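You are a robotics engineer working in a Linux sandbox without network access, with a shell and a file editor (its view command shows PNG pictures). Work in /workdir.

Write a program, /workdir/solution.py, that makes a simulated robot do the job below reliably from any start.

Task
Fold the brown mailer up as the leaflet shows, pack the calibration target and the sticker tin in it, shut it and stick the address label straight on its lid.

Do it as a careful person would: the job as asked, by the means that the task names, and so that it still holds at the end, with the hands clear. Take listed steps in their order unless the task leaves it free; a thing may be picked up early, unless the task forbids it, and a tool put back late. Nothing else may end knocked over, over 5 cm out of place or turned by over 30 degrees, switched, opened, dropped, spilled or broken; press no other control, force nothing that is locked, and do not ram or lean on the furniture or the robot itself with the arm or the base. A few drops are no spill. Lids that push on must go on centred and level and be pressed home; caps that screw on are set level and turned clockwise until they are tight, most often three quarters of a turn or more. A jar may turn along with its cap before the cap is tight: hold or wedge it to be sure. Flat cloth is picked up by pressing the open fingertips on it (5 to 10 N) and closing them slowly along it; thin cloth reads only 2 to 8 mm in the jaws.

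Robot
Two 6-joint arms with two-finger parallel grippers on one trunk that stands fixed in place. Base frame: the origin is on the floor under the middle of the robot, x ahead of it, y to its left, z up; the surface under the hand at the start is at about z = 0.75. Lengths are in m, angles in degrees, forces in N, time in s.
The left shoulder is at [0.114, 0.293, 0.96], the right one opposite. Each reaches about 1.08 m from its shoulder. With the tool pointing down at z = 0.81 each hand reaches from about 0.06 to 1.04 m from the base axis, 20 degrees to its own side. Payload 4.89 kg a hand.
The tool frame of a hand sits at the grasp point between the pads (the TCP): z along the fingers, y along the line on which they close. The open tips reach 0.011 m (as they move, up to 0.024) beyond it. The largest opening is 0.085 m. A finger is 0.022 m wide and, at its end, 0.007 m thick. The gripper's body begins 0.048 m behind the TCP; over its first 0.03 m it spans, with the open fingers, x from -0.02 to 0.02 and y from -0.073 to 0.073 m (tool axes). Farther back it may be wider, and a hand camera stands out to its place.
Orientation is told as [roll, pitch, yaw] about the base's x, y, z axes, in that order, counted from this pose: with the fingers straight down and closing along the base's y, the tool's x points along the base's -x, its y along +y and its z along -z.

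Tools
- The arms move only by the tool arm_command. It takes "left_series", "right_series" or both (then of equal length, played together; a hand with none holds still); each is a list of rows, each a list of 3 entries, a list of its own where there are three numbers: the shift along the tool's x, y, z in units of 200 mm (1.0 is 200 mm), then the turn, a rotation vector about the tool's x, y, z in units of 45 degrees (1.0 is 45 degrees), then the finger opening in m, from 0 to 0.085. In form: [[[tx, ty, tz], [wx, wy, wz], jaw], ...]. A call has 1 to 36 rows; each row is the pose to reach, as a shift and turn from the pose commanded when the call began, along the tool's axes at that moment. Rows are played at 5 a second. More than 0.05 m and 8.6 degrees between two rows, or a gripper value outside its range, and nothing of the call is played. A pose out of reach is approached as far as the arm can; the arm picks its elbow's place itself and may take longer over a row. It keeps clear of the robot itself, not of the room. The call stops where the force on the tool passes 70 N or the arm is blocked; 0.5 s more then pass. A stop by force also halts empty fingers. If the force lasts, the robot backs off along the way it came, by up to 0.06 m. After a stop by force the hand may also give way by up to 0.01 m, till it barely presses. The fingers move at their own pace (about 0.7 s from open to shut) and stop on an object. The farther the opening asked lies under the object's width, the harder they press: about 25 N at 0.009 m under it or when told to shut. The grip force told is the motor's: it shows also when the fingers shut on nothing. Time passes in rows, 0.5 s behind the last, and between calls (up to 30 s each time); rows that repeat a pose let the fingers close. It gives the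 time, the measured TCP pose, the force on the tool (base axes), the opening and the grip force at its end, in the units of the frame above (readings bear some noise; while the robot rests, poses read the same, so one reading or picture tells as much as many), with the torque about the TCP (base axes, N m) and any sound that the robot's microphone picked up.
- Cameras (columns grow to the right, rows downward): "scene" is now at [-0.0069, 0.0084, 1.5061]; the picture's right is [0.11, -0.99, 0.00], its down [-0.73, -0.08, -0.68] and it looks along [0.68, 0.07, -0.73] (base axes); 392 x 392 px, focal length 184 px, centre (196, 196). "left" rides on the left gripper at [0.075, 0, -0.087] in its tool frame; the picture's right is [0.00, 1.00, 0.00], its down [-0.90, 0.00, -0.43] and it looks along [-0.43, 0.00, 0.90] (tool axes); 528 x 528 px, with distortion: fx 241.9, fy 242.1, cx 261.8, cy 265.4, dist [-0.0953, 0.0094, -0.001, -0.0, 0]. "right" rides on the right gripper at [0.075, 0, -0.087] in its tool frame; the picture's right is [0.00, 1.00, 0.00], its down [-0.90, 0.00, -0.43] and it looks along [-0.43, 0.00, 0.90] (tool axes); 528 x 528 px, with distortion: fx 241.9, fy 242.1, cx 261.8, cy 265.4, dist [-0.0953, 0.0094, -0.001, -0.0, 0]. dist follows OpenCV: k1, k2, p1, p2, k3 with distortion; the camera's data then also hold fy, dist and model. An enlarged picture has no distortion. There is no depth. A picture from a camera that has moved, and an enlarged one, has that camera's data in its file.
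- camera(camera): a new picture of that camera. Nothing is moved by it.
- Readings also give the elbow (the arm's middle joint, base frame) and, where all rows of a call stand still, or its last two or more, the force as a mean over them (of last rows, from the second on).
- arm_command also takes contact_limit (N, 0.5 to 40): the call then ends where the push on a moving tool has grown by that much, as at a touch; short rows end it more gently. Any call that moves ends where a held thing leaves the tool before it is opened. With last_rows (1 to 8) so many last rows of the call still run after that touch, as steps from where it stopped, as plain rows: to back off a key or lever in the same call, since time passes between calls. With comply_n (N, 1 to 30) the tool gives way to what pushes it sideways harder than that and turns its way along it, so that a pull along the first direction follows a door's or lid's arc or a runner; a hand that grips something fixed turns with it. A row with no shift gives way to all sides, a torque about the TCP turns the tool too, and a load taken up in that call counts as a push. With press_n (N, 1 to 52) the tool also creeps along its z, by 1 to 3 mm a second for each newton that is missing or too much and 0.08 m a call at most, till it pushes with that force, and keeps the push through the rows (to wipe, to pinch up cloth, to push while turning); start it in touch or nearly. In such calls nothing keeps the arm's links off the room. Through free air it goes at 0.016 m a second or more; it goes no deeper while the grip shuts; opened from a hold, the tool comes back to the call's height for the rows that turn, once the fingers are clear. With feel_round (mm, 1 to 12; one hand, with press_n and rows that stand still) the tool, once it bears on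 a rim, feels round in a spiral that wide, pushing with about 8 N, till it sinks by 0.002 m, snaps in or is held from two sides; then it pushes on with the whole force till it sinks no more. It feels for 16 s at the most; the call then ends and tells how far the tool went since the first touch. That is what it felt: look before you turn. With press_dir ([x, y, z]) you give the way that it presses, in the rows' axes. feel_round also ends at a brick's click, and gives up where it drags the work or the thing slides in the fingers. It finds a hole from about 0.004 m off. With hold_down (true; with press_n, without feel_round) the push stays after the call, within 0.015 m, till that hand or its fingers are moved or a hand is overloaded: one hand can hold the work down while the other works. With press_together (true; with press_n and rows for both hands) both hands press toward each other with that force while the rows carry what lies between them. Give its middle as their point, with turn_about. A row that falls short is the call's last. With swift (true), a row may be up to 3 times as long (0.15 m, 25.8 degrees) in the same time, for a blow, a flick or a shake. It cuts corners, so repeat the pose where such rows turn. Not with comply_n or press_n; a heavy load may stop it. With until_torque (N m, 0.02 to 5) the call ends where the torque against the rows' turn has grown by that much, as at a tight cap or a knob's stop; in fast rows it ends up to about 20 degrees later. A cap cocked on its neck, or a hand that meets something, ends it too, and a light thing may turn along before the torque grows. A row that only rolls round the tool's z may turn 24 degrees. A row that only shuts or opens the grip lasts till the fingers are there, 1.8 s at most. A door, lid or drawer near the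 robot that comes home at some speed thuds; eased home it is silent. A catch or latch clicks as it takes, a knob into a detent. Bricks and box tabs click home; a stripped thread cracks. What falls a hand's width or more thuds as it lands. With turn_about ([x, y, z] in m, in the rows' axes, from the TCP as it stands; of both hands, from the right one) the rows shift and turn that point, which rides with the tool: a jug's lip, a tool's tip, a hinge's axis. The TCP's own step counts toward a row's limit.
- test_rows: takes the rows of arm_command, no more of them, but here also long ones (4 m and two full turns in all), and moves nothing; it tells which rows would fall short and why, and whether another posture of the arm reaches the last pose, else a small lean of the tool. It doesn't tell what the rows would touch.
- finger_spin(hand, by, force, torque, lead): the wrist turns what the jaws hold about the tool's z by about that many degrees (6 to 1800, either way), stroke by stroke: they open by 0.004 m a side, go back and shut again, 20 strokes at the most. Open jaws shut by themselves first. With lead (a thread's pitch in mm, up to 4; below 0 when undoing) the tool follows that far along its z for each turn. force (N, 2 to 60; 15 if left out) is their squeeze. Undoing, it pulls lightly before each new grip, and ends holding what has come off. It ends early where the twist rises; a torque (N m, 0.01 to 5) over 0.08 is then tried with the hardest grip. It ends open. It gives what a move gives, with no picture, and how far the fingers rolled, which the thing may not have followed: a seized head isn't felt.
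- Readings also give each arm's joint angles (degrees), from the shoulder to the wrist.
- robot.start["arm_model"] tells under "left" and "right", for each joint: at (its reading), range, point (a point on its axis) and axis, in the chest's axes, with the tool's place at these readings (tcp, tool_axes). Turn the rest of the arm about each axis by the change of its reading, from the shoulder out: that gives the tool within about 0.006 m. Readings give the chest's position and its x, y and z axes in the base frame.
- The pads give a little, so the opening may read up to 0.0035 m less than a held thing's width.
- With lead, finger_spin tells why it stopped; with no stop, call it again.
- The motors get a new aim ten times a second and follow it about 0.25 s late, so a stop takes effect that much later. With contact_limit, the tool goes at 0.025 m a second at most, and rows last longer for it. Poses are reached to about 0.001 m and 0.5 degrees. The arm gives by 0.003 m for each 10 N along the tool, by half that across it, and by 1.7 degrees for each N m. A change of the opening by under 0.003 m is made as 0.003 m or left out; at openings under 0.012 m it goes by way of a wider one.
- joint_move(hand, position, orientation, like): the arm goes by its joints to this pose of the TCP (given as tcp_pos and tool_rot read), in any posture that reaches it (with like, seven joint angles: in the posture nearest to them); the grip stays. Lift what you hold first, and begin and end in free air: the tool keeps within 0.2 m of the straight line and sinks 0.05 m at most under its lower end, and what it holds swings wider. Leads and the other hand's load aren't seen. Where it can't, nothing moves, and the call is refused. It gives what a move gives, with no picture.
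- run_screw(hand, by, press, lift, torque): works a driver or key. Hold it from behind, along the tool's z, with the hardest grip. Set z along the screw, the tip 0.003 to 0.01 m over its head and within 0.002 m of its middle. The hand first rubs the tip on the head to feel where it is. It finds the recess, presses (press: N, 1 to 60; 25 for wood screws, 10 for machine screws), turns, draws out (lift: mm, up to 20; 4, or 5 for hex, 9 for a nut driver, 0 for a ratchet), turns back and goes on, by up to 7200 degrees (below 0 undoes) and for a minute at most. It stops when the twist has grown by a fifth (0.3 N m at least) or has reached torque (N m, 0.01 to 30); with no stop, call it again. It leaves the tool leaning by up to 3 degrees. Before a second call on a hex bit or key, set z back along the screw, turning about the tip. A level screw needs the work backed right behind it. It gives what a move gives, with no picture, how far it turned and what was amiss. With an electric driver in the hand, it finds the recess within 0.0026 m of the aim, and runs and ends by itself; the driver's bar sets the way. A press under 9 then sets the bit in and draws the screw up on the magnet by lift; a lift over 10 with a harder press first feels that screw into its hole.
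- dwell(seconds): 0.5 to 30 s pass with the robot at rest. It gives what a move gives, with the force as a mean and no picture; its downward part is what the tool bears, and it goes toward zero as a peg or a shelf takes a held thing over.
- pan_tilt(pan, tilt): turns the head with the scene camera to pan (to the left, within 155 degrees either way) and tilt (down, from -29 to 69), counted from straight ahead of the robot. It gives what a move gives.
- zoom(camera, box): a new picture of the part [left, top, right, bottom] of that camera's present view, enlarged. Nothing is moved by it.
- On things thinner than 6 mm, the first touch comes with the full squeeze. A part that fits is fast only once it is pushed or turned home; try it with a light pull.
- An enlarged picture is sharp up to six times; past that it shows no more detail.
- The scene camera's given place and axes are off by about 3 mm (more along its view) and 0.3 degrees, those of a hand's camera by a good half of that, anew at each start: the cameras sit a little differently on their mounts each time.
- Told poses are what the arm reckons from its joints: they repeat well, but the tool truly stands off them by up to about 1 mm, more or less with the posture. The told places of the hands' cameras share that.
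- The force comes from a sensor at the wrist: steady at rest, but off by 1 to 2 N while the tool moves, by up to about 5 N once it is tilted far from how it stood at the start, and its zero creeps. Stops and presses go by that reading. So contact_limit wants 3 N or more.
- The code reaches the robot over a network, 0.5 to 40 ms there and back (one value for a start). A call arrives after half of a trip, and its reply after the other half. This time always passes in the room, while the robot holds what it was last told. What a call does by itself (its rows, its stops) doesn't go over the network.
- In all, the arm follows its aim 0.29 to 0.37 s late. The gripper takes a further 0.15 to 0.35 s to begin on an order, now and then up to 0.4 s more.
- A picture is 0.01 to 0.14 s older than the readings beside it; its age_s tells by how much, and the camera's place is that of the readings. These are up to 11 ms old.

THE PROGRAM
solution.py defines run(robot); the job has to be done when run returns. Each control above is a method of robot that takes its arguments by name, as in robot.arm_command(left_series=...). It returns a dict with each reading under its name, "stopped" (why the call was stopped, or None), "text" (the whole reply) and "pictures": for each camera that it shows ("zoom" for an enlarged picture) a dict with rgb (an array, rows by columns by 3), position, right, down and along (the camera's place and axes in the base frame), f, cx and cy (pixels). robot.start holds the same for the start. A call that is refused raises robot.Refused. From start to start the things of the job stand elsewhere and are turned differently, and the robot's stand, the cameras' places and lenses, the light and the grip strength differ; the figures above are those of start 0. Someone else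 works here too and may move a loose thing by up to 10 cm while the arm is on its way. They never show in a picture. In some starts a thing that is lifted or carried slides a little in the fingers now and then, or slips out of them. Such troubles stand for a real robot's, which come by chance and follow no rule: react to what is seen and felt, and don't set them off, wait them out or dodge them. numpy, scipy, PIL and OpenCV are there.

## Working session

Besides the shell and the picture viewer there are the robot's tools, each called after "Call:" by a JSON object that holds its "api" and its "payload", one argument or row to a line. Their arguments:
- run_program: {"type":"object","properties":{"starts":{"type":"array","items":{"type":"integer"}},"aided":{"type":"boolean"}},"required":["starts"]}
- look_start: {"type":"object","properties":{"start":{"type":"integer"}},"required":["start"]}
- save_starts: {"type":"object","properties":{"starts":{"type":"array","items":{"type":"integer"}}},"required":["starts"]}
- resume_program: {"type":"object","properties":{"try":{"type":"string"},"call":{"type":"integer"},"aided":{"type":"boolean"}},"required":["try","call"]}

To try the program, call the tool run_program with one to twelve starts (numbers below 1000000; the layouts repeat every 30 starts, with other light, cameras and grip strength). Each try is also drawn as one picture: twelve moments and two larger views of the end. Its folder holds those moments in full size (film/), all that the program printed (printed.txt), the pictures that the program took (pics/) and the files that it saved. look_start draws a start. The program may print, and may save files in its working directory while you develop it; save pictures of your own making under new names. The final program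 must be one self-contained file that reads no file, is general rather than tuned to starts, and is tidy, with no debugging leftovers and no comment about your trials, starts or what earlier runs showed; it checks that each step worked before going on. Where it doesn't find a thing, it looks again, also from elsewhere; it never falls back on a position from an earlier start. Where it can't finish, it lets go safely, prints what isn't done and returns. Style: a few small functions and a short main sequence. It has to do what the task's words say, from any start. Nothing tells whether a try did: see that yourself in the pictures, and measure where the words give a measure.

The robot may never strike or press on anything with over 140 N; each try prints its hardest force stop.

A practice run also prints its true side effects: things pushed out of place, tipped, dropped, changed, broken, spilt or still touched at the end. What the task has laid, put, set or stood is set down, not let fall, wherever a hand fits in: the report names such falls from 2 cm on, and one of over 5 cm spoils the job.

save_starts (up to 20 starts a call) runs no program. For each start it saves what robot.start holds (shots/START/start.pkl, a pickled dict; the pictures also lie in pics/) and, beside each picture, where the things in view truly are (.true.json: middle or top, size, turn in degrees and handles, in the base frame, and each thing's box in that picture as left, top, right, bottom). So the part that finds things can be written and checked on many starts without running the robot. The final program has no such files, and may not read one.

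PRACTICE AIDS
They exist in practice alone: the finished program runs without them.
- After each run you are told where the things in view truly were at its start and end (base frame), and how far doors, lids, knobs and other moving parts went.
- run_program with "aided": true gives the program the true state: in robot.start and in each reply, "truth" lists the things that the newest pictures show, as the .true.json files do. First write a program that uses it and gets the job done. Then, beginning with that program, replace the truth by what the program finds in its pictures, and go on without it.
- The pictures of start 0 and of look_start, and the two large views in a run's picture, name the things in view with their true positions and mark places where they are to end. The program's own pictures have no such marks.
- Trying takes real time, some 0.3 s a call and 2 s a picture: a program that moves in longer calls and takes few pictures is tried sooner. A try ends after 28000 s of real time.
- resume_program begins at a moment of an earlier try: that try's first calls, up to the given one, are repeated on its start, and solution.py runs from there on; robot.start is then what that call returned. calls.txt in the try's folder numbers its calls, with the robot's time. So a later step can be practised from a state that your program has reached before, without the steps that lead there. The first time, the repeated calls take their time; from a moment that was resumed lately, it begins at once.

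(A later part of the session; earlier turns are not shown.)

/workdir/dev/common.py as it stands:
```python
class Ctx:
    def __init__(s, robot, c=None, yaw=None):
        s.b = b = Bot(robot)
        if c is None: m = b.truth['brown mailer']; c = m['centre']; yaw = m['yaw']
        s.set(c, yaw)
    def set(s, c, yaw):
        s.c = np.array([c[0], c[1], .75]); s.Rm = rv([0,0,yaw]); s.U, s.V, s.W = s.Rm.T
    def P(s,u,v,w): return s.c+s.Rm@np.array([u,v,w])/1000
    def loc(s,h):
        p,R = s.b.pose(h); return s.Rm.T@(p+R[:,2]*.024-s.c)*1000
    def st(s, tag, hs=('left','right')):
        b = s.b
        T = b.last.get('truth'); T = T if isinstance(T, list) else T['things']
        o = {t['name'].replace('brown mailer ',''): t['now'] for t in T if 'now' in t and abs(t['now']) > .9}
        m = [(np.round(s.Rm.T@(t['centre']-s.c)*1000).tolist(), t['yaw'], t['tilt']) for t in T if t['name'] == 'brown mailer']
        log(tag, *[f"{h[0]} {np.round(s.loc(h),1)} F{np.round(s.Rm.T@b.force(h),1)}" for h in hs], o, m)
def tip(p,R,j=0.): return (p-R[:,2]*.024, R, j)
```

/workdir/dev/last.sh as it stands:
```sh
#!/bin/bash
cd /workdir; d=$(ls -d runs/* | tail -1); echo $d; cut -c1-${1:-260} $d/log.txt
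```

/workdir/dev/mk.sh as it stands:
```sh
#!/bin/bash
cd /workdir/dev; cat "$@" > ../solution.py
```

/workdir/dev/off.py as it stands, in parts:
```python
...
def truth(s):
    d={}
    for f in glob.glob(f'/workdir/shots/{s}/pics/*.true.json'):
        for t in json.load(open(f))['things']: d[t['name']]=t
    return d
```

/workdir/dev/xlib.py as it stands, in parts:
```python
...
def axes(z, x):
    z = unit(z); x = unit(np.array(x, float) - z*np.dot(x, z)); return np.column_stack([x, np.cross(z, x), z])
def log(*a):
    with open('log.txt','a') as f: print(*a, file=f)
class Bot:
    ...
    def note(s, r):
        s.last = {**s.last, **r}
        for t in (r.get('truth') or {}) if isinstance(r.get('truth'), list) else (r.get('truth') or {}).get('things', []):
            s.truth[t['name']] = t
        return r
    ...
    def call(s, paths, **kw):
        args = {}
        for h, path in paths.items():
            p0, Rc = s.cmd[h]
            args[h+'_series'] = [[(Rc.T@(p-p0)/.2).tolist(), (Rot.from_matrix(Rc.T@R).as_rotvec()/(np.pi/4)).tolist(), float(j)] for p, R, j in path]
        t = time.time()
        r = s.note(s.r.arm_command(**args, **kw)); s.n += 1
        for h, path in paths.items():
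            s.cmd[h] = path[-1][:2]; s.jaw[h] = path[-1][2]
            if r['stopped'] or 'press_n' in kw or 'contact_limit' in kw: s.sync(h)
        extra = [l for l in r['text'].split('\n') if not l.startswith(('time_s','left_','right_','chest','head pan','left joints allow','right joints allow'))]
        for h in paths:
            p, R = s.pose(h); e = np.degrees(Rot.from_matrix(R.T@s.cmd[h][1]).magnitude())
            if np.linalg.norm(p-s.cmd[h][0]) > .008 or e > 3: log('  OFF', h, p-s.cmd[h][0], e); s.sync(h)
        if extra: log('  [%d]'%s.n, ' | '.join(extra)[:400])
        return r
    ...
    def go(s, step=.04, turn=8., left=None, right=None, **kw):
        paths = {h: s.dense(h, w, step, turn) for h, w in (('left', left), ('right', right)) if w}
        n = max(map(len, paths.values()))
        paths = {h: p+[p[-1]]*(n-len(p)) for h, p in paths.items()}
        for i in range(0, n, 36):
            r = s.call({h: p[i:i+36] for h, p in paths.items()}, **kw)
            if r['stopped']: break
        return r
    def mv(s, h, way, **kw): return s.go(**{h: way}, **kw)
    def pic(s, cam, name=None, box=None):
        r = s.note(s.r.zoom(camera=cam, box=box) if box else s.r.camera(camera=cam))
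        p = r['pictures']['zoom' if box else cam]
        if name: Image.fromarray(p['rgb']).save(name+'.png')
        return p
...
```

Call:
{"api": "run_program", "payload": {
  "starts": [6],
  "aided": true
}}

```text
start 6: the program ran to its end; ended at 124 s after 40 calls; force stops 0; side effects: pk mailer is still touched; picture: runs/008_start6/film.png
truly, at the start (base frame, m): brown mailer middle [0.564, -0.032, 0.751], turned -101.0 degrees; calibration target middle [0.579, 0.355, 0.766], turned -75.0 degrees; brown mailer inside top [0.568, -0.032, 0.753], turned -101.0 degrees; sticker tin middle [0.664, 0.37, 0.766], turned -87.0 degrees; address label middle [0.617, -0.351, 0.825], turned -106.0 degrees; kitting board middle [0.617, 0.362, 0.754], turned -80.0 degrees; brown mailer right outer wall middle [0.542, -0.147, 0.751], turned to -0.0 degrees (shut 90.0, open 0.0); brown mailer right wall top middle [0.537, -0.179, 0.751], turned to -0.0 degrees (shut 90.0, open 0.0); brown mailer left inner wall middle [0.597, 0.147, 0.751], turned to -0.0 degrees (shut 90.0, open 0.0); brown mailer right front ear middle [0.467, -0.123, 0.751], turned to -0.0 degrees (shut 90.0, open 0.0); brown mailer right back ear middle [0.622, -0.152, 0.751], turned to 0.0 degrees (shut 90.0, open 0.0); brown mailer right inner wall middle [0.531, -0.21, 0.751], turned to -0.0 degrees (shut 90.0, open 0.0); brown mailer left wall top middle [0.591, 0.116, 0.751], turned to -0.0 degrees (shut 90.0, open 0.0); brown mailer front wall middle [0.485, -0.017, 0.751], turned to 0.0 degrees (shut 90.0, open 0.0); brown mailer back wall middle [0.643, -0.046, 0.751], turned to -0.0 degrees (shut 90.0, open 0.0); brown mailer right lid wing middle [0.703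, -0.157, 0.751], turned to 0.0 degrees (shut 90.0, open 0.0)
truly, at the end (base frame, m): brown mailer middle [0.564, -0.032, 0.751], turned -101.0 degrees; calibration target middle [0.579, 0.355, 0.766], turned -75.0 degrees; brown mailer inside top [0.568, -0.032, 0.753], turned -101.0 degrees; sticker tin middle [0.664, 0.37, 0.766], turned -87.0 degrees; brown mailer front wall middle [0.485, -0.017, 0.752], turned to 0.0 degrees (shut 90.0, open 0.0); brown mailer back wall middle [0.644, -0.046, 0.751], turned to 0.0 degrees (shut 90.0, open 0.0); brown mailer left outer wall middle [0.586, 0.084, 0.752], turned to 0.1 degrees (shut 90.0, open 0.0); brown mailer left back ear middle [0.662, 0.059, 0.752], turned to 0.1 degrees (shut 90.0, open 0.0); brown mailer right front ear middle [0.467, -0.123, 0.752], turned to 0.0 degrees (shut 90.0, open 0.0); brown mailer left wall top middle [0.592, 0.116, 0.752], turned to -0.0 degrees (shut 90.0, open 0.0); brown mailer left front ear middle [0.506, 0.088, 0.752], turned to 0.0 degrees (shut 90.0, open 0.0); brown mailer right outer wall middle [0.543, -0.147, 0.751], turned to 0.0 degrees (shut 90.0, open 0.0); brown mailer left inner wall middle [0.597, 0.147, 0.752], turned to -0.0 degrees (shut 90.0, open 0.0); brown mailer lid middle [0.721, -0.061, 0.752], turned to -0.0 degrees (shut 90.0, open 0.0); brown mailer left lid wing middle [0.739, 0.036, 0.751], turned to 0.0 degrees (shut 90.0, open 0.0); brown mailer right back ear middle [0.622, -0.152, 0.752], turned to 0.0 degrees (shut 90.0, open 0.0)
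truly, parts that move: brown mailer right outer wall turns from 90 (shut) to 0 (open) degrees: -0 at the start, -0 to -0 on the way, 0 at the end; brown mailer right wall top turns from 90 (shut) to 0 (open) degrees: -0 at the start, -0 to -0 on the way, -0 at the end; brown mailer left inner wall turns from 90 (shut) to 0 (open) degrees: -0 at the start, -0 to -0 on the way, -0 at the end; brown mailer right front ear turns from 90 (shut) to 0 (open) degrees: -0 at the start, -0 to -0 on the way, 0 at the end; brown mailer right back ear turns from 90 (shut) to 0 (open) degrees: 0 at the start, 0 to 0 on the way, 0 at the end; brown mailer right inner wall turns from 90 (shut) to 0 (open) degrees: -0 at the start, -0 to -0 on the way, -0 at the end; brown mailer left wall top turns from 90 (shut) to 0 (open) degrees: -0 at the start, -0 to -0 on the way, -0 at the end; brown mailer front wall turns from 90 (shut) to 0 (open) degrees: 0 at the start, 0 to 0.1 on the way, 0 at the end
```

```bash
cd /workdir/dev; ./last.sh 200
```

```text
runs/008_start6
  [2] stopped in row 4 (left hand): the force on the tool changed by as much as was asked; the commanded pose now lies on the row's line, as far along as the tool got
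touch l [-25.3  15.5   5.6] F[ 1.4 -0.1  2.2] r [  34.7 -120.3    8. ] F[ 0.3 -0.1 -0.1] {} [([0.0, 0.0, 1.0], -101.0, 0)]
hold l [-24.7  16.6   4.7] F[ 1.6 -2.9 29.6] r [  34.8 -120.6    8.2] F[ 0.6 -0.3  0.1] {} [([0.0, 0.0, 1.0], -100.0, 0)]
  [4] stopped in row 7 (right hand): the force on the tool changed by as much as was asked; the commanded pose now lies on the row's line, as far along as the tool got
table l [-24.7  16.6   4.7] F[ 1.4 -2.7 29.7] r [  34.6 -120.7   -0.1] F[ 0.1 -0.5  0.2] {} [([0.0, 0.0, 1.0], -100.0, 0)]
up l [-24.7  16.6   4.7] F[ 1.4 -2.6 29.3] r [  34.6 -120.6    0. ] F[ 0.4 -0.4  0.2] {} [([0.0, 0.0, 1.0], -100.0, 0)]
  [6] stopped in row 8 (right hand): the force on the tool changed by as much as was asked; the commanded pose now lies on the row's line, as far along as the tool got
edge l [-24.8  16.7   4.7] F[ 1.4 -2.6 29.3] r [  34.6 -115.7    0.3] F[-0.2 -0.7 -0.2] {} [([0.0, 0.0, 1.0], -100.0, 0)]
0 r [  34.4 -113.1    2.2] F[-0.4 -3.5  4.9] {} [([0.0, 0.0, 1.0], -100.0, 0)]
2 r [  34.7 -112.4    2.9] F[ 0.  -0.6  0. ] {} [([0.0, 0.0, 1.0], -100.0, 0)]
4 r [  34.5 -111.8    5.5] F[-0.3 -1.  -0.2] {} [([0.0, 0.0, 1.0], -100.0, 0)]
6 r [  34.5 -111.6    7.4] F[-0.3 -0.5 -0.3] {} [([0.0, 0.0, 1.0], -100.0, 0)]
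9 r [  34.5 -111.8   10.1] F[-0.4 -0.2  0.1] {} [([0.0, 0.0, 1.0], -100.0, 0)]
12 r [  35.2 -110.8   12.4] F[-0.2 -0.2  0.3] {} [([0.0, 0.0, 1.0], -100.0, 0)]
15 r [  35.2 -110.2   14.8] F[-0.1 -0.  -0.1] {} [([0.0, 0.0, 1.0], -100.0, 0)]
20 r [  34.8 -109.1   19.8] F[-0.  -0.3 -0.2] {} [([0.0, 0.0, 1.0], -100.0, 0)]
25 r [  35.3 -106.9   24.7] F[-0.2 -0.4 -0.3] {} [([0.0, 0.0, 1.0], -100.0, 0)]
30 r [  34.5 -104.7   28.6] F[-0.3 -0.3 -0.4] {} [([0.0, 0.0, 1.0], -100.0, 0)]
35 r [  35.  -101.9   32.6] F[ 0.1 -0.1 -0.1] {} [([0.0, 0.0, 1.0], -100.0, 0)]
40 r [ 34.6 -99.9  36. ] F[ 0.1 -0.4  0.2] {} [([0.0, 0.0, 1.0], -100.0, 0)]
45 r [ 35.  -96.2  39.7] F[-0.1 -0.7 -0.1] {} [([0.0, 0.0, 1.0], -100.0, 0)]
released r [  34.9 -126.2   39.7] F[-0.3 -0.4 -0.1] {} [([0.0, 0.0, 1.0], -100.0, 0)]
later r [  35.  -126.1   39.7] F[-0.6 -0.2 -0.1] {} [([0.0, 0.0, 1.0], -100.0, 0)]
(-105, 6) r [  35.7 -104.6    6. ] F[0.  0.  0.1] {} [([0.0, 0.0, 1.0], -100.0, 0)]
(-95, 15) r [ 35.5 -94.7  15.4] F[ 0.9 -0.4  0. ] {} [([0.0, 0.0, 1.0], -100.0, 0)]
(-85, 25) r [ 35.3 -84.6  25.3] F[-0.1 -0.2  0.1] {} [([0.0, 0.0, 1.0], -100.0, 0)]
(-75, 35) r [ 35.3 -74.9  34.7] F[-0.1 -0.4 -0.1] {} [([0.0, 0.0, 1.0], -100.0, 0)]
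(-65, 45) r [ 36.1 -64.8  45.3] F[-0.3 -0.1 -0.1] {} [([0.0, 0.0, 1.0], -100.0, 0)]
(-60, 45) r [ 35.3 -59.4  45. ] F[-0.  -0.3  0. ] {} [([0.0, 0.0, 1.0], -100.0, 0)]
(-90, 45) r [ 35.7 -88.9  45.3] F[ 0.1 -0.2  0.3] {} [([0.0, 0.0, 1.0], -100.0, 0)]
(-55, 45) r [ 35.1 -54.3  45.2] F[ 0.2 -0.5  0.3] {} [([0.0, 0.0, 1.0], -100.0, 0)]
(-50, 45) r [ 35.1 -50.   45.1] F[ 0.1 -0.6  0.4] {} [([0.0, 0.0, 1.0], -100.0, 0)]
(-45, 45) r [ 35.2 -45.2  44.5] F[ 0.1 -0.3  0.4] {} [([0.0, 0.0, 1.0], -101.0, 0)]
(-90, 45) r [ 35.7 -89.4  45.3] F[ 0.2 -0.1 -0.3] {} [([0.0, 0.0, 1.0], -101.0, 0)]
(-40, 45) r [ 35.1 -39.7  45.4] F[ 0.3 -0.4  0.1] {} [([0.0, 0.0, 1.0], -101.0, 0)]
(-35, 43) r [ 35.2 -35.   43.1] F[ 0.1 -0.5  0.2] {} [([0.0, 0.0, 1.0], -101.0, 0)]
(-90, 45) r [ 35.  -89.2  44.9] F[ 0.5 -0.1  0.1] {} [([0.0, 0.0, 1.0], -101.0, 0)]
later r [ 35.1 -89.5  45.2] F[0.4 0.2 0.3] {} [([0.0, 0.0, 1.0], -101.0, 0)]
later r [ 35.1 -89.5  45.2] F[ 0.2 -0.1  0.2] {} [([0.0, 0.0, 1.0], -101.0, 0)]
later l [-24.8  16.9   4.6] F[ 1.5 -2.  29.1] r [ 35.1 -89.5  45.2] F[0.2 0.  0.2] {} [([0.0, 0.0, 1.0], -101.0, 0)]
```

```bash
cd /workdir/dev; sed -i "s/if extra: log('  \[%d\]'%s.n, ' | '.join(extra)\[:400\])/extra = [e for e in extra if 'changed by as much as was asked' not in e]\n        if extra: log('  [%d]'%s.n, ' | '.join(extra)[:400])/" xlib.py
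cat > e5.py <<'E'
def run(robot):
    x = Ctx(robot); b = x.b; P = x.P; U,V,W = x.Rm.T; st = x.st
    Rh = axes(-W*np.cos(.6)+U*np.sin(.6), -U)
    b.go(left=[tip(P(-45,25,150),Rh,.05),tip(P(-45,15,10),Rh,.05)], right=[tip(P(35,-120,150),axes(-W,U))])
    b.pic('scene')
    b.mv('left',[tip(P(-45,15,-5),Rh,.05)],step=.003,contact_limit=4); st('touch')
    b.mv('left',[(None,None)]*8,press_n=25,hold_down=True,press_dir=(Rh.T@-W).tolist()); st('hold')
    h=('right',)
    for name,al,j,pre in (('pad5',5,.085,.0012),('pad15',15,.085,.0012),('back',0,0.,.0015),('backlean',6,0.,.0015)):
        a=np.radians(al); R = axes(-W*np.cos(a)+V*np.sin(a), U)
        sg = np.sign(R[:,1]@V); off = -sg*R[:,1]*j/2 + R[:,2]*(.011 if j else .024) + (0 if j else sg*R[:,1]*.007)
        def at(u,v,w): return (P(u,v,w)-off, R, j)
        b.mv('right',[at(55,-125,60),at(55,-113,10),at(55,-113,10)]); log(name)
        b.mv('right',[at(55,-113,-5)],step=.002,contact_limit=3); st('table',h)
        p,R = b.cmd['right']; p=p+W*.0002
        b.mv('right',[(p+V*.012,R)],step=.001,contact_limit=3); st('edge',h)
        p,R = b.cmd['right']
        for a in (0,2,4,6,8,10,13,16,20,25,30):
            t=np.radians(a); r=.0573-pre
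            b.mv('right',[(p+V*(.0573-r*np.cos(t))+W*(r*np.sin(t)),R)],step=.002); st(a,h)
            ang=b.truth['brown mailer front wall']['now']
            if a>3 and ang<a/2: break
        p,R = b.cmd['right']; b.mv('right',[(p-V*.015,R)],step=.01); st('released',h)
        if b.truth['brown mailer front wall']['now']>3: break
E
./mk.sh xlib.py common.py e5.py
```

```text
(no output)
```

Call:
{"api": "run_program", "payload": {
  "starts": [6],
  "aided": true
}}

```text
start 6: the program ran to its end; ended at 49 s after 38 calls; force stops 0; side effects: pk mailer is still touched; picture: runs/009_start6/film.png
truly, at the start (base frame, m): brown mailer middle [0.564, -0.032, 0.751], turned -101.0 degrees; calibration target middle [0.579, 0.355, 0.766], turned -75.0 degrees; brown mailer inside top [0.568, -0.032, 0.753], turned -101.0 degrees; sticker tin middle [0.664, 0.37, 0.766], turned -87.0 degrees; address label middle [0.617, -0.351, 0.825], turned -106.0 degrees; kitting board middle [0.617, 0.362, 0.754], turned -80.0 degrees; brown mailer right outer wall middle [0.542, -0.147, 0.751], turned to -0.0 degrees (shut 90.0, open 0.0); brown mailer right wall top middle [0.537, -0.179, 0.751], turned to -0.0 degrees (shut 90.0, open 0.0); brown mailer left inner wall middle [0.597, 0.147, 0.751], turned to -0.0 degrees (shut 90.0, open 0.0); brown mailer right front ear middle [0.467, -0.123, 0.751], turned to -0.0 degrees (shut 90.0, open 0.0); brown mailer right back ear middle [0.622, -0.152, 0.751], turned to 0.0 degrees (shut 90.0, open 0.0); brown mailer right inner wall middle [0.531, -0.21, 0.751], turned to -0.0 degrees (shut 90.0, open 0.0); brown mailer left wall top middle [0.591, 0.116, 0.751], turned to -0.0 degrees (shut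 90.0, open 0.0); brown mailer front wall middle [0.485, -0.017, 0.751], turned to 0.0 degrees (shut 90.0, open 0.0); brown mailer back wall middle [0.643, -0.046, 0.751], turned to -0.0 degrees (shut 90.0, open 0.0); brown mailer right lid wing middle [0.703, -0.157, 0.751], turned to 0.0 degrees (shut 90.0, open 0.0)
truly, at the end (base frame, m): brown mailer middle [0.564, -0.032, 0.751], turned -100.0 degrees; calibration target middle [0.579, 0.355, 0.766], turned -75.0 degrees; brown mailer inside top [0.568, -0.032, 0.753], turned -100.0 degrees; sticker tin middle [0.664, 0.37, 0.766], turned -87.0 degrees; brown mailer left outer wall middle [0.586, 0.084, 0.752], turned to 0.1 degrees (shut 90.0, open 0.0); brown mailer front wall middle [0.486, -0.017, 0.752], turned to 0.7 degrees (shut 90.0, open 0.0); brown mailer right front ear middle [0.467, -0.123, 0.752], turned to -0.0 degrees (shut 90.0, open 0.0); brown mailer left back ear middle [0.662, 0.06, 0.752], turned to 0.0 degrees (shut 90.0, open 0.0); brown mailer back wall middle [0.644, -0.046, 0.751], turned to 0.0 degrees (shut 90.0, open 0.0); brown mailer left wall top middle [0.592, 0.116, 0.752], turned to -0.0 degrees (shut 90.0, open 0.0); brown mailer left front ear middle [0.506, 0.088, 0.752], turned to 0.0 degrees (shut 90.0, open 0.0); brown mailer left inner wall middle [0.597, 0.147, 0.752], turned to -0.0 degrees (shut 90.0, open 0.0); brown mailer right outer wall middle [0.543, -0.147, 0.751], turned to -0.0 degrees (shut 90.0, open 0.0); brown mailer left lid wing middle [0.739, 0.036, 0.752], turned to 0.0 degrees (shut 90.0, open 0.0); brown mailer lid middle [0.721, -0.061, 0.752], turned to -0.0 degrees (shut 90.0, open 0.0); brown mailer right wall top middle [0.537, -0.179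, 0.752], turned to -0.0 degrees (shut 90.0, open 0.0)
truly, parts that move: brown mailer right outer wall turns from 90 (shut) to 0 (open) degrees: -0 at the start, -0 to -0 on the way, -0 at the end; brown mailer right wall top turns from 90 (shut) to 0 (open) degrees: -0 at the start, -0 to -0 on the way, -0 at the end; brown mailer left inner wall turns from 90 (shut) to 0 (open) degrees: -0 at the start, -0 to -0 on the way, -0 at the end; brown mailer right front ear turns from 90 (shut) to 0 (open) degrees: -0 at the start, -0 to -0 on the way, -0 at the end; brown mailer right back ear turns from 90 (shut) to 0 (open) degrees: 0 at the start, 0 to 0 on the way, 0 at the end; brown mailer right inner wall turns from 90 (shut) to 0 (open) degrees: -0 at the start, -0 to -0 on the way, -0 at the end; brown mailer left wall top turns from 90 (shut) to 0 (open) degrees: -0 at the start, -0 to -0 on the way, -0 at the end; brown mailer front wall turns from 90 (shut) to 0 (open) degrees: 0 at the start, 0 to 5.7 on the way, 0.7 at the end
```

```bash
cd /workdir/dev; ./last.sh 200 | sed 's/\[(\[.*//'
```

```text
runs/009_start6
touch l [-46.1  15.2   6.8] F[ 1.3 -0.5  1.8] r [  34.9 -120.   149.8] F[-0.1 -0.5  0.4] {} 
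hold l [-45.6  16.1   6.2] F[ 2.3 -3.1 26. ] r [  35.  -120.6  150.1] F[-0.1 -0.4  0.5] {} 
pad5
table r [ 55.4 -70.5  -9.3] F[-0.5 -0.1  0.7] {} 
edge r [ 55.5 -65.7  -9.1] F[ 0.1 -0.7  0.1] {} 
0 r [ 55.4 -65.3  -9.1] F[ 0.9 -4.1 -0.1] {} 
2 r [ 55.4 -65.2  -7.9] F[ 0.4 -2.9 -0.5] {'front wall': 1.1} 
4 r [ 55.2 -65.1  -6. ] F[ 0.1 -2.8 -1.1] {'front wall': 3.1} 
6 r [ 55.2 -64.9  -4.3] F[ 1.2 -3.1 -1.4] {'front wall': 4.6} 
8 r [ 55.  -63.9  -1.1] F[ 0.1 -0.5 -0.1] {} 
released r [ 55.2 -78.4  -1.3] F[0.3 0.2 0.3] {} 
pad15
table r [ 55.  -68.2  -0.6] F[-0.1 -0.3  1. ] {} 
edge r [ 54.8 -63.7  -0.2] F[-0.4 -0.5  0.5] {} 
0 r [ 54.6 -63.3  -0.7] F[ 1.1 -3.6  1.9] {} 
2 r [ 54.8 -63.4   1.1] F[-0.  -3.  -0.4] {'front wall': 2.1} 
4 r [ 55.1 -63.5   3.3] F[ 0.6 -3.2 -0.6] {'front wall': 3.9} 
6 r [ 54.9 -62.8   4.9] F[ 0.9 -4.5 -0.5] {'front wall': 5.7} 
8 r [ 54.7 -62.4   7.4] F[ 0.1 -0.8  0. ] {} 
released r [ 55.2 -76.9   7.3] F[0.5 0.1 0.6] {} 
back
table r [  55.1 -120.2   -0.1] F[ 0.2 -0.2  0.3] {} 
edge r [  55. -120.    0.] F[ 0.1 -0.1  0. ] {} 
0 r [  54.7 -118.5   -0.3] F[ 0.3 -1.5  1.5] {} 
2 r [  54.7 -118.8    0.8] F[ 0.4 -0.6  0.4] {} 
4 r [  54.7 -118.2    3.4] F[-0.  -0.3  0.1] {} 
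released r [  54.7 -133.1    2.9] F[ 0.1 -0.2 -0.2] {} 
backlean
table r [  55.  -119.7   -0.5] F[-0.3 -0.3  1.1] {} 
edge r [  55.  -115.4   -0.2] F[ 0.1 -0.9  2.8] {} 
0 r [  54.5 -114.5   -0.3] F[ 0.6 -2.3  3.8] {} 
2 r [  54.6 -114.3    0.9] F[-0.  -1.9 -0.1] {'front wall': 1.2} 
4 r [  54.6 -114.1    3.1] F[ 0.8 -2.7 -0.8] {'front wall': 3.2} 
6 r [  54.4 -113.9    4.6] F[ 0.  -3.4 -1.1] {'front wall': 4.6} 
8 r [  55.3 -113.1    6.7] F[-0.2 -0.4  0.6] {} 
released r [  55.3 -128.1    7.5] F[-0.2 -0.1  0.5] {} 
```

```bash
cd /workdir/dev; cat > e6.py <<'E'
def run(robot):
    x = Ctx(robot); b = x.b; P = x.P; U,V,W = x.Rm.T; st = x.st
    Rh = axes(-W*np.cos(.6)+U*np.sin(.6), -U)
    Rd = axes(-W, -U)
    b.mv('left',[tip(P(0,30,100),Rd,.08),tip(P(0,30,0),Rd,.08)])
    b.pic('scene')
    b.mv('left',[tip(P(0,30,-25),Rd,.08)],step=.003,contact_limit=4); st('touch')
    b.mv('left',[(None,None)]*4,press_n=12); st('press')
    p,R=b.cmd['left']; b.mv('left',[(p-V*.05,R)],step=.005,press_n=12); st('drag')
    p,R=b.cmd['left']; b.mv('left',[(p+W*.05,R)]); st('up')
    m = b.truth['brown mailer']; x.set(m['centre'],m['yaw']); U,V,W = x.Rm.T
    a=np.radians(50); Rw = axes(-W*np.cos(a)+V*np.sin(a), U)
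    b.go(left=[tip(P(-45,25,40),Rh,.05),tip(P(-45,25,10),Rh,.05)], right=[tip(P(45,-160,150),Rw),tip(P(45,-130,-12),Rw)])
    b.pic('scene','s0',[150,170,250,270])
    b.mv('left',[tip(P(-45,25,-5),Rh,.05)],step=.003,contact_limit=4); st('touch')
    b.mv('left',[(None,None)]*8,press_n=25,hold_down=True,press_dir=(Rh.T@-W).tolist()); st('hold')
    h=('right',)
    nrm = W*np.sin(a)+V*np.cos(a)
    def at(th,r=48):
        t=np.radians(th); return tip(P(45,-51.5-r*np.cos(t)-1.5*np.sin(t),1.5+r*np.sin(t)-1.5*np.cos(t))-nrm*.007,Rw)
    b.mv('right',[at(-6)],step=.005)
    for th in (-3,0,3,6,9,12,16,20,25,30,20,10,0,30,45,60,20,60,75,90,45,90,105,60,105,120,70):
        b.mv('right',[at(th)],step=.005); b.note(robot.dwell(seconds=.6)); st(th,h)
    b.note(robot.dwell(seconds=5)); st('later',h)
    b.note(robot.dwell(seconds=30)); st('later',h)
    b.note(robot.dwell(seconds=30)); st('later')
    b.pic('scene','s1',[150,170,250,270])
E
./mk.sh xlib.py common.py e6.py
```

```text
(no output)
```

Call:
{"api": "run_program", "payload": {
  "starts": [6],
  "aided": true
}}

```text
start 6: the program crashed; ended at 4 s after 4 calls; force stops 0; side effects: none; picture: runs/010_start6/film.png
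truly, at the start (base frame, m): brown mailer middle [0.564, -0.032, 0.751], turned -101.0 degrees; calibration target middle [0.579, 0.355, 0.766], turned -75.0 degrees; brown mailer inside top [0.568, -0.032, 0.753], turned -101.0 degrees; sticker tin middle [0.664, 0.37, 0.766], turned -87.0 degrees; address label middle [0.617, -0.351, 0.825], turned -106.0 degrees; kitting board middle [0.617, 0.362, 0.754], turned -80.0 degrees; brown mailer right outer wall middle [0.542, -0.147, 0.751], turned to -0.0 degrees (shut 90.0, open 0.0); brown mailer right wall top middle [0.537, -0.179, 0.751], turned to -0.0 degrees (shut 90.0, open 0.0); brown mailer left inner wall middle [0.597, 0.147, 0.751], turned to -0.0 degrees (shut 90.0, open 0.0); brown mailer right front ear middle [0.467, -0.123, 0.751], turned to -0.0 degrees (shut 90.0, open 0.0); brown mailer right back ear middle [0.622, -0.152, 0.751], turned to 0.0 degrees (shut 90.0, open 0.0); brown mailer right inner wall middle [0.531, -0.21, 0.751], turned to -0.0 degrees (shut 90.0, open 0.0); brown mailer left wall top middle [0.591, 0.116, 0.751], turned to -0.0 degrees (shut 90.0, open 0.0); brown mailer front wall middle [0.485, -0.017, 0.751], turned to 0.0 degrees (shut 90.0, open 0.0); brown mailer back wall middle [0.643, -0.046, 0.751], turned to -0.0 degrees (shut 90.0, open 0.0); brown mailer right lid wing middle [0.703, -0.157, 0.751], turned to 0.0 degrees (shut 90.0, open 0.0)
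truly, at the end (base frame, m): brown mailer middle [0.564, -0.032, 0.751], turned -101.0 degrees; calibration target middle [0.579, 0.355, 0.766], turned -75.0 degrees; brown mailer inside top [0.568, -0.032, 0.753], turned -101.0 degrees; sticker tin middle [0.664, 0.37, 0.766], turned -87.0 degrees; address label middle [0.617, -0.351, 0.825], turned -106.0 degrees; brown mailer back wall middle [0.643, -0.046, 0.751], turned to -0.0 degrees (shut 90.0, open 0.0); brown mailer left back ear middle [0.661, 0.06, 0.751], turned to 0.0 degrees (shut 90.0, open 0.0); brown mailer front wall middle [0.485, -0.017, 0.751], turned to 0.0 degrees (shut 90.0, open 0.0); brown mailer left outer wall middle [0.585, 0.084, 0.751], turned to -0.0 degrees (shut 90.0, open 0.0); brown mailer right back ear middle [0.622, -0.152, 0.751], turned to 0.0 degrees (shut 90.0, open 0.0); brown mailer lid middle [0.721, -0.061, 0.751], turned to -0.0 degrees (shut 90.0, open 0.0); brown mailer right outer wall middle [0.542, -0.147, 0.751], turned to -0.0 degrees (shut 90.0, open 0.0); brown mailer left wall top middle [0.591, 0.116, 0.751], turned to -0.0 degrees (shut 90.0, open 0.0); brown mailer left front ear middle [0.506, 0.088, 0.751], turned to -0.0 degrees (shut 90.0, open 0.0); brown mailer left lid wing middle [0.739, 0.036, 0.751], turned to 0.0 degrees (shut 90.0, open 0.0); brown mailer right front ear middle [0.467, -0.123, 0.751], turned to -0.0 degrees (shut 90.0, open 0.0)
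truly, parts that move: brown mailer right outer wall turns from 90 (shut) to 0 (open) degrees: -0 at the start, -0 to -0 on the way, -0 at the end; brown mailer right wall top turns from 90 (shut) to 0 (open) degrees: -0 at the start, -0 to -0 on the way, -0 at the end; brown mailer left inner wall turns from 90 (shut) to 0 (open) degrees: -0 at the start, -0 to -0 on the way, -0 at the end; brown mailer right front ear turns from 90 (shut) to 0 (open) degrees: -0 at the start, -0 to -0 on the way, -0 at the end; brown mailer right back ear turns from 90 (shut) to 0 (open) degrees: 0 at the start, 0 to 0 on the way, 0 at the end; brown mailer right inner wall turns from 90 (shut) to 0 (open) degrees: -0 at the start, -0 to -0 on the way, -0 at the end; brown mailer left wall top turns from 90 (shut) to 0 (open) degrees: -0 at the start, -0 to -0 on the way, -0 at the end; brown mailer front wall turns from 90 (shut) to 0 (open) degrees: 0 at the start, 0 to 0 on the way, 0 at the end
Traceback (most recent call last):
  File "solution.py", line 108, in run
    b.mv('left',[tip(P(0,30,-25),Rd,.08)],step=.003,contact_limit=4); st('touch')
    ~~~~^^^^^^^^^^^^^^^^^^^^^^^^^^^^^^^^^^^^^^^^^^^^^^^^^^^^^^^^^^^^
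  File "solution.py", line 64, in mv
    def mv(s, h, way, **kw): return s.go(**{h: way}, **kw)
                                    ~~~~^^^^^^^^^^^^^^^^^^
  File "solution.py", line 61, in go
    r = s.call({h: p[i:i+36] for h, p in paths.items()}, **kw)
  File "solution.py", line 35, in call
    r = s.note(s.r.arm_command(**args, **kw)); s.n += 1
               ~~~~~~~~~~~~~~~^^^^^^^^^^^^^^
Refused: row 1 steps farther than a row can; nothing moved
```

```bash
cd /workdir/dev; ./last.sh 200 | sed '8,$s/\[(\[.*//'
```

```text
runs/010_start6
  OFF left [0.0002 0.011  0.1054] 3.501427835922118
  [1] left hand out of reach, approached as far as the arm can: row 13 (row 13: the arm would meet the other arm; short by 0.013 m and 4.0 degrees)
  [2] left hand out of reach, approached as far as the arm can: row 2 (row 2: the arm would meet the other arm; short by 0.004 m and 0.0 degrees)
```

```bash
cd /workdir/dev; sed -i "s/    b.mv('left',\[tip(P(0,30,100),Rd,.08),tip(P(0,30,0),Rd,.08)\])/    b.mv('right',[tip(P(250,-100,250),R0)]); b.mv('left',[tip(P(0,30,100),Rd,.08),tip(P(0,30,0),Rd,.08)])/" e6.py; ./mk.sh xlib.py common.py e6.py
```

```text
(no output)
```

Call:
{"api": "run_program", "payload": {
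  "starts": [6],
  "aided": true
}}

```text
start 6: the program ran to its end; ended at 157 s after 70 calls; force stops 0; side effects: pk mailer is still touched; pk mailer front is still touched; pk mailer back is still touched; picture: runs/011_start6/film.png
truly, at the start (base frame, m): brown mailer middle [0.564, -0.032, 0.751], turned -101.0 degrees; calibration target middle [0.579, 0.355, 0.766], turned -75.0 degrees; brown mailer inside top [0.568, -0.032, 0.753], turned -101.0 degrees; sticker tin middle [0.664, 0.37, 0.766], turned -87.0 degrees; address label middle [0.617, -0.351, 0.825], turned -106.0 degrees; kitting board middle [0.617, 0.362, 0.754], turned -80.0 degrees; brown mailer right outer wall middle [0.542, -0.147, 0.751], turned to -0.0 degrees (shut 90.0, open 0.0); brown mailer right wall top middle [0.537, -0.179, 0.751], turned to -0.0 degrees (shut 90.0, open 0.0); brown mailer left inner wall middle [0.597, 0.147, 0.751], turned to -0.0 degrees (shut 90.0, open 0.0); brown mailer right front ear middle [0.467, -0.123, 0.751], turned to -0.0 degrees (shut 90.0, open 0.0); brown mailer right back ear middle [0.622, -0.152, 0.751], turned to 0.0 degrees (shut 90.0, open 0.0); brown mailer right inner wall middle [0.531, -0.21, 0.751], turned to -0.0 degrees (shut 90.0, open 0.0); brown mailer left wall top middle [0.591, 0.116, 0.751], turned to -0.0 degrees (shut 90.0, open 0.0); brown mailer front wall middle [0.485, -0.017, 0.751], turned to 0.0 degrees (shut 90.0, open 0.0); brown mailer back wall middle [0.643, -0.046, 0.751], turned to -0.0 degrees (shut 90.0, open 0.0); brown mailer right lid wing middle [0.703, -0.157, 0.751], turned to 0.0 degrees (shut 90.0, open 0.0)
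truly, at the end (base frame, m): brown mailer middle [0.536, -0.025, 0.751], turned -99.0 degrees; calibration target middle [0.579, 0.355, 0.766], turned -75.0 degrees; brown mailer inside top [0.54, -0.026, 0.753], turned -99.0 degrees; sticker tin middle [0.664, 0.37, 0.766], turned -87.0 degrees; address label middle [0.617, -0.351, 0.825], turned -106.0 degrees; brown mailer front wall middle [0.472, -0.015, 0.777], turned to 60.9 degrees (shut 90.0, open 0.0); brown mailer left outer wall middle [0.555, 0.091, 0.752], turned to 0.1 degrees (shut 90.0, open 0.0); brown mailer left back ear middle [0.631, 0.068, 0.752], turned to 0.3 degrees (shut 90.0, open 0.0); brown mailer right front ear middle [0.455, -0.121, 0.776], turned to 0.0 degrees (shut 90.0, open 0.0); brown mailer back wall middle [0.616, -0.038, 0.751], turned to 0.0 degrees (shut 90.0, open 0.0); brown mailer left wall top middle [0.56, 0.123, 0.752], turned to -0.0 degrees (shut 90.0, open 0.0); brown mailer left front ear middle [0.489, 0.091, 0.775], turned to -1.1 degrees (shut 90.0, open 0.0); brown mailer left inner wall middle [0.565, 0.154, 0.752], turned to -0.0 degrees (shut 90.0, open 0.0); brown mailer right outer wall middle [0.517, -0.141, 0.752], turned to 0.1 degrees (shut 90.0, open 0.0); brown mailer left lid wing middle [0.71, 0.046, 0.752], turned to 0.1 degrees (shut 90.0, open 0.0); brown mailer lid middle [0.694, -0.051, 0.752], turned to -0.0 degrees (shut 90.0, open 0.0)
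truly, parts that move: brown mailer right outer wall turns from 90 (shut) to 0 (open) degrees: -0 at the start, -0 to 0.7 on the way, 0.1 at the end; brown mailer right wall top turns from 90 (shut) to 0 (open) degrees: -0 at the start, -0 to -0 on the way, 0 at the end; brown mailer left inner wall turns from 90 (shut) to 0 (open) degrees: -0 at the start, -0 to -0 on the way, -0 at the end; brown mailer right front ear turns from 90 (shut) to 0 (open) degrees: -0 at the start, -0 to -0 on the way, 0 at the end; brown mailer right back ear turns from 90 (shut) to 0 (open) degrees: 0 at the start, 0 to 0.1 on the way, 0.1 at the end; brown mailer right inner wall turns from 90 (shut) to 0 (open) degrees: -0 at the start, -0 to -0 on the way, -0 at the end; brown mailer left wall top turns from 90 (shut) to 0 (open) degrees: -0 at the start, -0 to -0 on the way, -0 at the end; brown mailer front wall turns from 90 (shut) to 0 (open) degrees: 0 at the start, 0 to 105.4 on the way, 60.9 at the end
```

```bash
cd /workdir/dev; ./last.sh 200 | sed '8,$s/\[(\[.*//'
```

```text
runs/011_start6
touch l [-0.1 30.6 -7.9] F[0.2 0.6 0.9] r [249.9 -99.9 249.8] F[-0.4 -0.4  0. ] {} [([0.0, 0.0, 1.0], -101.0, 0)]
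press l [-0.2 31.  -8.9] F[-1.9 -0.8 11.6] r [ 250.  -100.1  249.9] F[-0.4 -0.4  0.1] {} [([0.0, 0.0, 1.0], -101.0, 0)]
drag l [ -0.3 -17.   -9.4] F[-0.1  5.  11.7] r [249.9 -99.9 249.9] F[-0.2 -0.   0. ] {} [([-1.0, -34.0, 1.0], -101.0, 0)]
  [6] stopped in row 2 (left hand): the held thing left the tool; the commanded pose is now the measured one
up l [ -0.4 -18.4  34. ] F[ 0.4  0.1 -0.1] r [249.9 -99.8 249.8] F[-0.4  0.  -0.1] {} [([-0.0, -35.0, 2.0], -101.0, 0)]
touch l [-45.4  25.2   7.1] F[ 1.  -0.5  1.7] r [  44.7 -129.9  -11.9] F[ 0.5 -1.5  1.5] {} [([0.0, 0.0, 1.0], -101.0, 0)]
hold l [-45.2  25.4   6.2] F[ 1.2 -4.2 24.6] r [  44.8 -130.2  -11.7] F[ 0.4 -1.4  1.4] {} 
-3 r [  45.6 -105.8   -8. ] F[ 4.4 -8.2  1.4] {'front wall': 2.4} 
0 r [  45.6 -105.5   -6.1] F[ 1.3 -5.8  0.7] {'front wall': 4.3} 
3 r [  45.6 -105.3   -3.6] F[ 1.1 -5.5  0.3] {'front wall': 6.7} 
6 r [  44.6 -103.9   -0.4] F[ 0.8 -1.8 -0.2] {'front wall': 6.3} 
9 r [  44.4 -103.9    1.7] F[ 0.  -0.7 -0.6] {'front wall': 8.5} 
12 r [  44.3 -103.5    4.2] F[ 0.5 -3.3 -1.7] {'front wall': 11.1} 
16 r [  44.5 -103.     6.9] F[ 0.9 -2.9 -2. ] {'front wall': 13.5} 
20 r [  44.8 -101.7   10.4] F[-0.1 -1.  -2.5] {'front wall': 17.0} 
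25 r [  44.7 -100.4   14.5] F[ 0.9 -3.1 -1.7] {'front wall': 21.3} 
30 r [ 44.7 -98.8  18.6] F[ 0.6 -3.1 -1.3] {'front wall': 25.4} 
20 r [  44.8 -102.    10.6] F[-0.9 -0.9  0.4] {'front wall': 17.5} 
10 r [  45.  -103.8    3.4] F[ 0.1 -0.8  1.9] {'front wall': 10.4} 
0 r [  44.4 -104.9   -4.5] F[-0.9 -3.3  2.8] {'front wall': 6.0} 
30 r [ 44.6 -98.3  18.5] F[ 0.9 -1.7 -2.2] {'front wall': 25.9} 
45 r [ 44.8 -92.1  29.1] F[ 0.7 -4.8 -0.4] {'front wall': 38.0} 
60 r [ 44.4 -83.   37.4] F[ 1.2 -5.1  0.5] {'front wall': 50.6} 
20 r [  44.6 -101.6   11.3] F[-0.  -0.8  2.1] {'front wall': 24.0} 
60 r [ 44.7 -82.4  36.3] F[-0.4 -4.1  0.1] {'front wall': 50.4} 
75 r [ 44.6 -71.2  43.5] F[ 0.9 -5.2  2.4] {'front wall': 64.2} 
90 r [ 44.3 -58.8  46.9] F[ 0.5 -5.5  5.9] {'front wall': 78.3} 
45 r [ 45.  -91.1  29.6] F[-0.2 -0.9  2.3] {'front wall': 39.5} 
90 r [ 44.2 -58.9  46.7] F[-1.3 -5.4  5.7] {'front wall': 78.2} 
105 r [ 44.  -45.6  45.1] F[-2.3 -4.6  4.5] {'front wall': 93.1} 
60 r [ 45.1 -80.9  37.4] F[ 0.6 -1.1  1.7] {'front wall': 52.5} 
105 r [ 44.8 -45.7  43. ] F[ 0.5 -4.2  1.1] {'front wall': 93.4} 
120 r [ 44.6 -35.5  40.6] F[ 1.1 -8.6  6.1] {'front wall': 105.4, 'left front ear': -5.7} 
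70 r [ 44.5 -74.1  41.3] F[ 0.4 -1.2  1.8] {'front wall': 60.8, 'left front ear': -1.2} 
later r [ 44.4 -74.1  41.3] F[-0.1 -1.5  1.8] {'front wall': 60.8, 'left front ear': -1.2} 
later r [ 44.4 -74.2  41.3] F[ 0.1 -1.6  1.6] {'front wall': 60.8, 'left front ear': -1.1} 
later l [-45.5  27.5   5.6] F[ 1.1  0.2 24.5] r [ 44.4 -74.2  41.3] F[ 0.2 -1.4  2.3] {'front wall': 60.9, 'left front ear': -1.1} 
```

```bash
cd /workdir/dev; cat > e7.py <<'E'
def run(robot):
    x = Ctx(robot,[0.536,-0.025],-99); b = x.b; P = x.P; U,V,W = x.Rm.T; st = x.st
    h=('right',)
    b.pic('scene'); st('start')
    b.mv('right',[tip(P(45,-120,20),b.cmd['right'][1])],step=.01); st('free',h)
    Rh = axes(-W*np.cos(.45)-V*np.sin(.45), V)
    Rh = axes(-W*np.cos(.45)-V*np.sin(.45), -U)
    p,R=b.cmd['left']
    b.mv('left',[(p+W*.05,R),tip(P(-30,38,50),Rh,0),tip(P(-30,38,12),Rh,0)])
    b.mv('left',[tip(P(-30,38,-5),Rh,0)],step=.003,contact_limit=4); st('touch')
    b.mv('left',[(None,None)]*8,press_n=25,hold_down=True,press_dir=(Rh.T@-W).tolist()); st('hold')
    a=np.radians(50); Rw = axes(-W*np.cos(a)+V*np.sin(a), U)
    nrm = W*np.sin(a)+V*np.cos(a)
    def at(th,r=40):
        t=np.radians(th); return tip(P(30,-51.5-r*np.cos(t)-1.5*np.sin(t),1.5+r*np.sin(t)-1.5*np.cos(t))-nrm*.007*np.clip((135-th)/30,-1,1),Rw)
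    b.mv('right',[at(35)],step=.01); b.note(robot.dwell(seconds=.6)); st('zero',h)
    for top,wait in ((90,0),(105,0),(105,10),(120,0),(135,0),(150,0)):
        for th in range(top-30,top+1,15):
            b.mv('right',[at(th)],step=.005); b.note(robot.dwell(seconds=.6)); st(th,h)
        if wait: b.note(robot.dwell(seconds=wait)); st('held',h)
        b.mv('right',[at(top-20),at(top-40),at(35)],step=.01); st('free',h)
    b.note(robot.dwell(seconds=5)); st('later',h)
    b.note(robot.dwell(seconds=30)); st('later')
    b.pic('scene','s1',[150,170,250,270])
E
./mk.sh xlib.py common.py e7.py
```

```text
(no output)
```

Call:
{"api": "resume_program", "payload": {
  "try": "runs/011_start6",
  "call": 66,
  "aided": true
}}

```text
start 6: the program ran to its end; ended at 208 s after 53 calls; force stops 0; side effects: pk mailer is still touched; picture: runs/012_start6/film.png
truly, at the start (base frame, m): brown mailer middle [0.564, -0.032, 0.751], turned -101.0 degrees; calibration target middle [0.579, 0.355, 0.766], turned -75.0 degrees; brown mailer inside top [0.568, -0.032, 0.753], turned -101.0 degrees; sticker tin middle [0.664, 0.37, 0.766], turned -87.0 degrees; address label middle [0.617, -0.351, 0.825], turned -106.0 degrees; kitting board middle [0.617, 0.362, 0.754], turned -80.0 degrees; brown mailer right outer wall middle [0.542, -0.147, 0.751], turned to -0.0 degrees (shut 90.0, open 0.0); brown mailer right wall top middle [0.537, -0.179, 0.751], turned to -0.0 degrees (shut 90.0, open 0.0); brown mailer left inner wall middle [0.597, 0.147, 0.751], turned to -0.0 degrees (shut 90.0, open 0.0); brown mailer right front ear middle [0.467, -0.123, 0.751], turned to -0.0 degrees (shut 90.0, open 0.0); brown mailer right back ear middle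 [0.622, -0.152, 0.751], turned to 0.0 degrees (shut 90.0, open 0.0); brown mailer right inner wall middle [0.531, -0.21, 0.751], turned to -0.0 degrees (shut 90.0, open 0.0); brown mailer left wall top middle [0.591, 0.116, 0.751], turned to -0.0 degrees (shut 90.0, open 0.0); brown mailer front wall middle [0.485, -0.017, 0.751], turned to 0.0 degrees (shut 90.0, open 0.0); brown mailer back wall middle [0.643, -0.046, 0.751], turned to -0.0 degrees (shut 90.0, open 0.0); brown mailer right lid wing middle [0.703, -0.157, 0.751], turned to 0.0 degrees (shut 90.0, open 0.0)
truly, at the end (base frame, m): brown mailer middle [0.538, -0.027, 0.751], turned -98.0 degrees; calibration target middle [0.579, 0.355, 0.766], turned -75.0 degrees; brown mailer inside top [0.542, -0.027, 0.753], turned -98.0 degrees; sticker tin middle [0.664, 0.37, 0.766], turned -87.0 degrees; brown mailer back wall middle [0.618, -0.038, 0.751], turned to 0.1 degrees (shut 90.0, open 0.0); brown mailer front wall middle [0.482, -0.018, 0.78], turned to 80.1 degrees (shut 90.0, open 0.0); brown mailer left back ear middle [0.632, 0.068, 0.752], turned to 0.3 degrees (shut 90.0, open 0.0); brown mailer right front ear middle [0.467, -0.125, 0.779], turned to -0.8 degrees (shut 90.0, open 0.0); brown mailer left outer wall middle [0.555, 0.09, 0.752], turned to 0.1 degrees (shut 90.0, open 0.0); brown mailer lid middle [0.696, -0.05, 0.752], turned to -0.0 degrees (shut 90.0, open 0.0); brown mailer left front ear middle [0.498, 0.088, 0.779], turned to -0.8 degrees (shut 90.0, open 0.0); brown mailer left wall top middle [0.56, 0.122, 0.752], turned to -0.0 degrees (shut 90.0, open 0.0); brown mailer left lid wing middle [0.71, 0.047, 0.752], turned to 0.1 degrees (shut 90.0, open 0.0); brown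 mailer right back ear middle [0.601, -0.144, 0.752], turned to 0.1 degrees (shut 90.0, open 0.0); brown mailer right outer wall middle [0.521, -0.143, 0.752], turned to 0.1 degrees (shut 90.0, open 0.0); brown mailer left inner wall middle [0.564, 0.153, 0.752], turned to -0.0 degrees (shut 90.0, open 0.0)
truly, parts that move: brown mailer right outer wall turns from 90 (shut) to 0 (open) degrees: -0 at the start, -0 to 0.7 on the way, 0.1 at the end; brown mailer right wall top turns from 90 (shut) to 0 (open) degrees: -0 at the start, -0 to -0 on the way, -0 at the end; brown mailer left inner wall turns from 90 (shut) to 0 (open) degrees: -0 at the start, -0 to -0 on the way, -0 at the end; brown mailer right front ear turns from 90 (shut) to 0 (open) degrees: -0 at the start, -14.2 to -0 on the way, -0.8 at the end; brown mailer right back ear turns from 90 (shut) to 0 (open) degrees: 0 at the start, 0 to 0.1 on the way, 0.1 at the end; brown mailer right inner wall turns from 90 (shut) to 0 (open) degrees: -0 at the start, -0 to -0 on the way, -0 at the end; brown mailer left wall top turns from 90 (shut) to 0 (open) degrees: -0 at the start, -0 to -0 on the way, -0 at the end; brown mailer front wall turns from 90 (shut) to 0 (open) degrees: 0 at the start, 0 to 141.7 on the way, 80.1 at the end
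```

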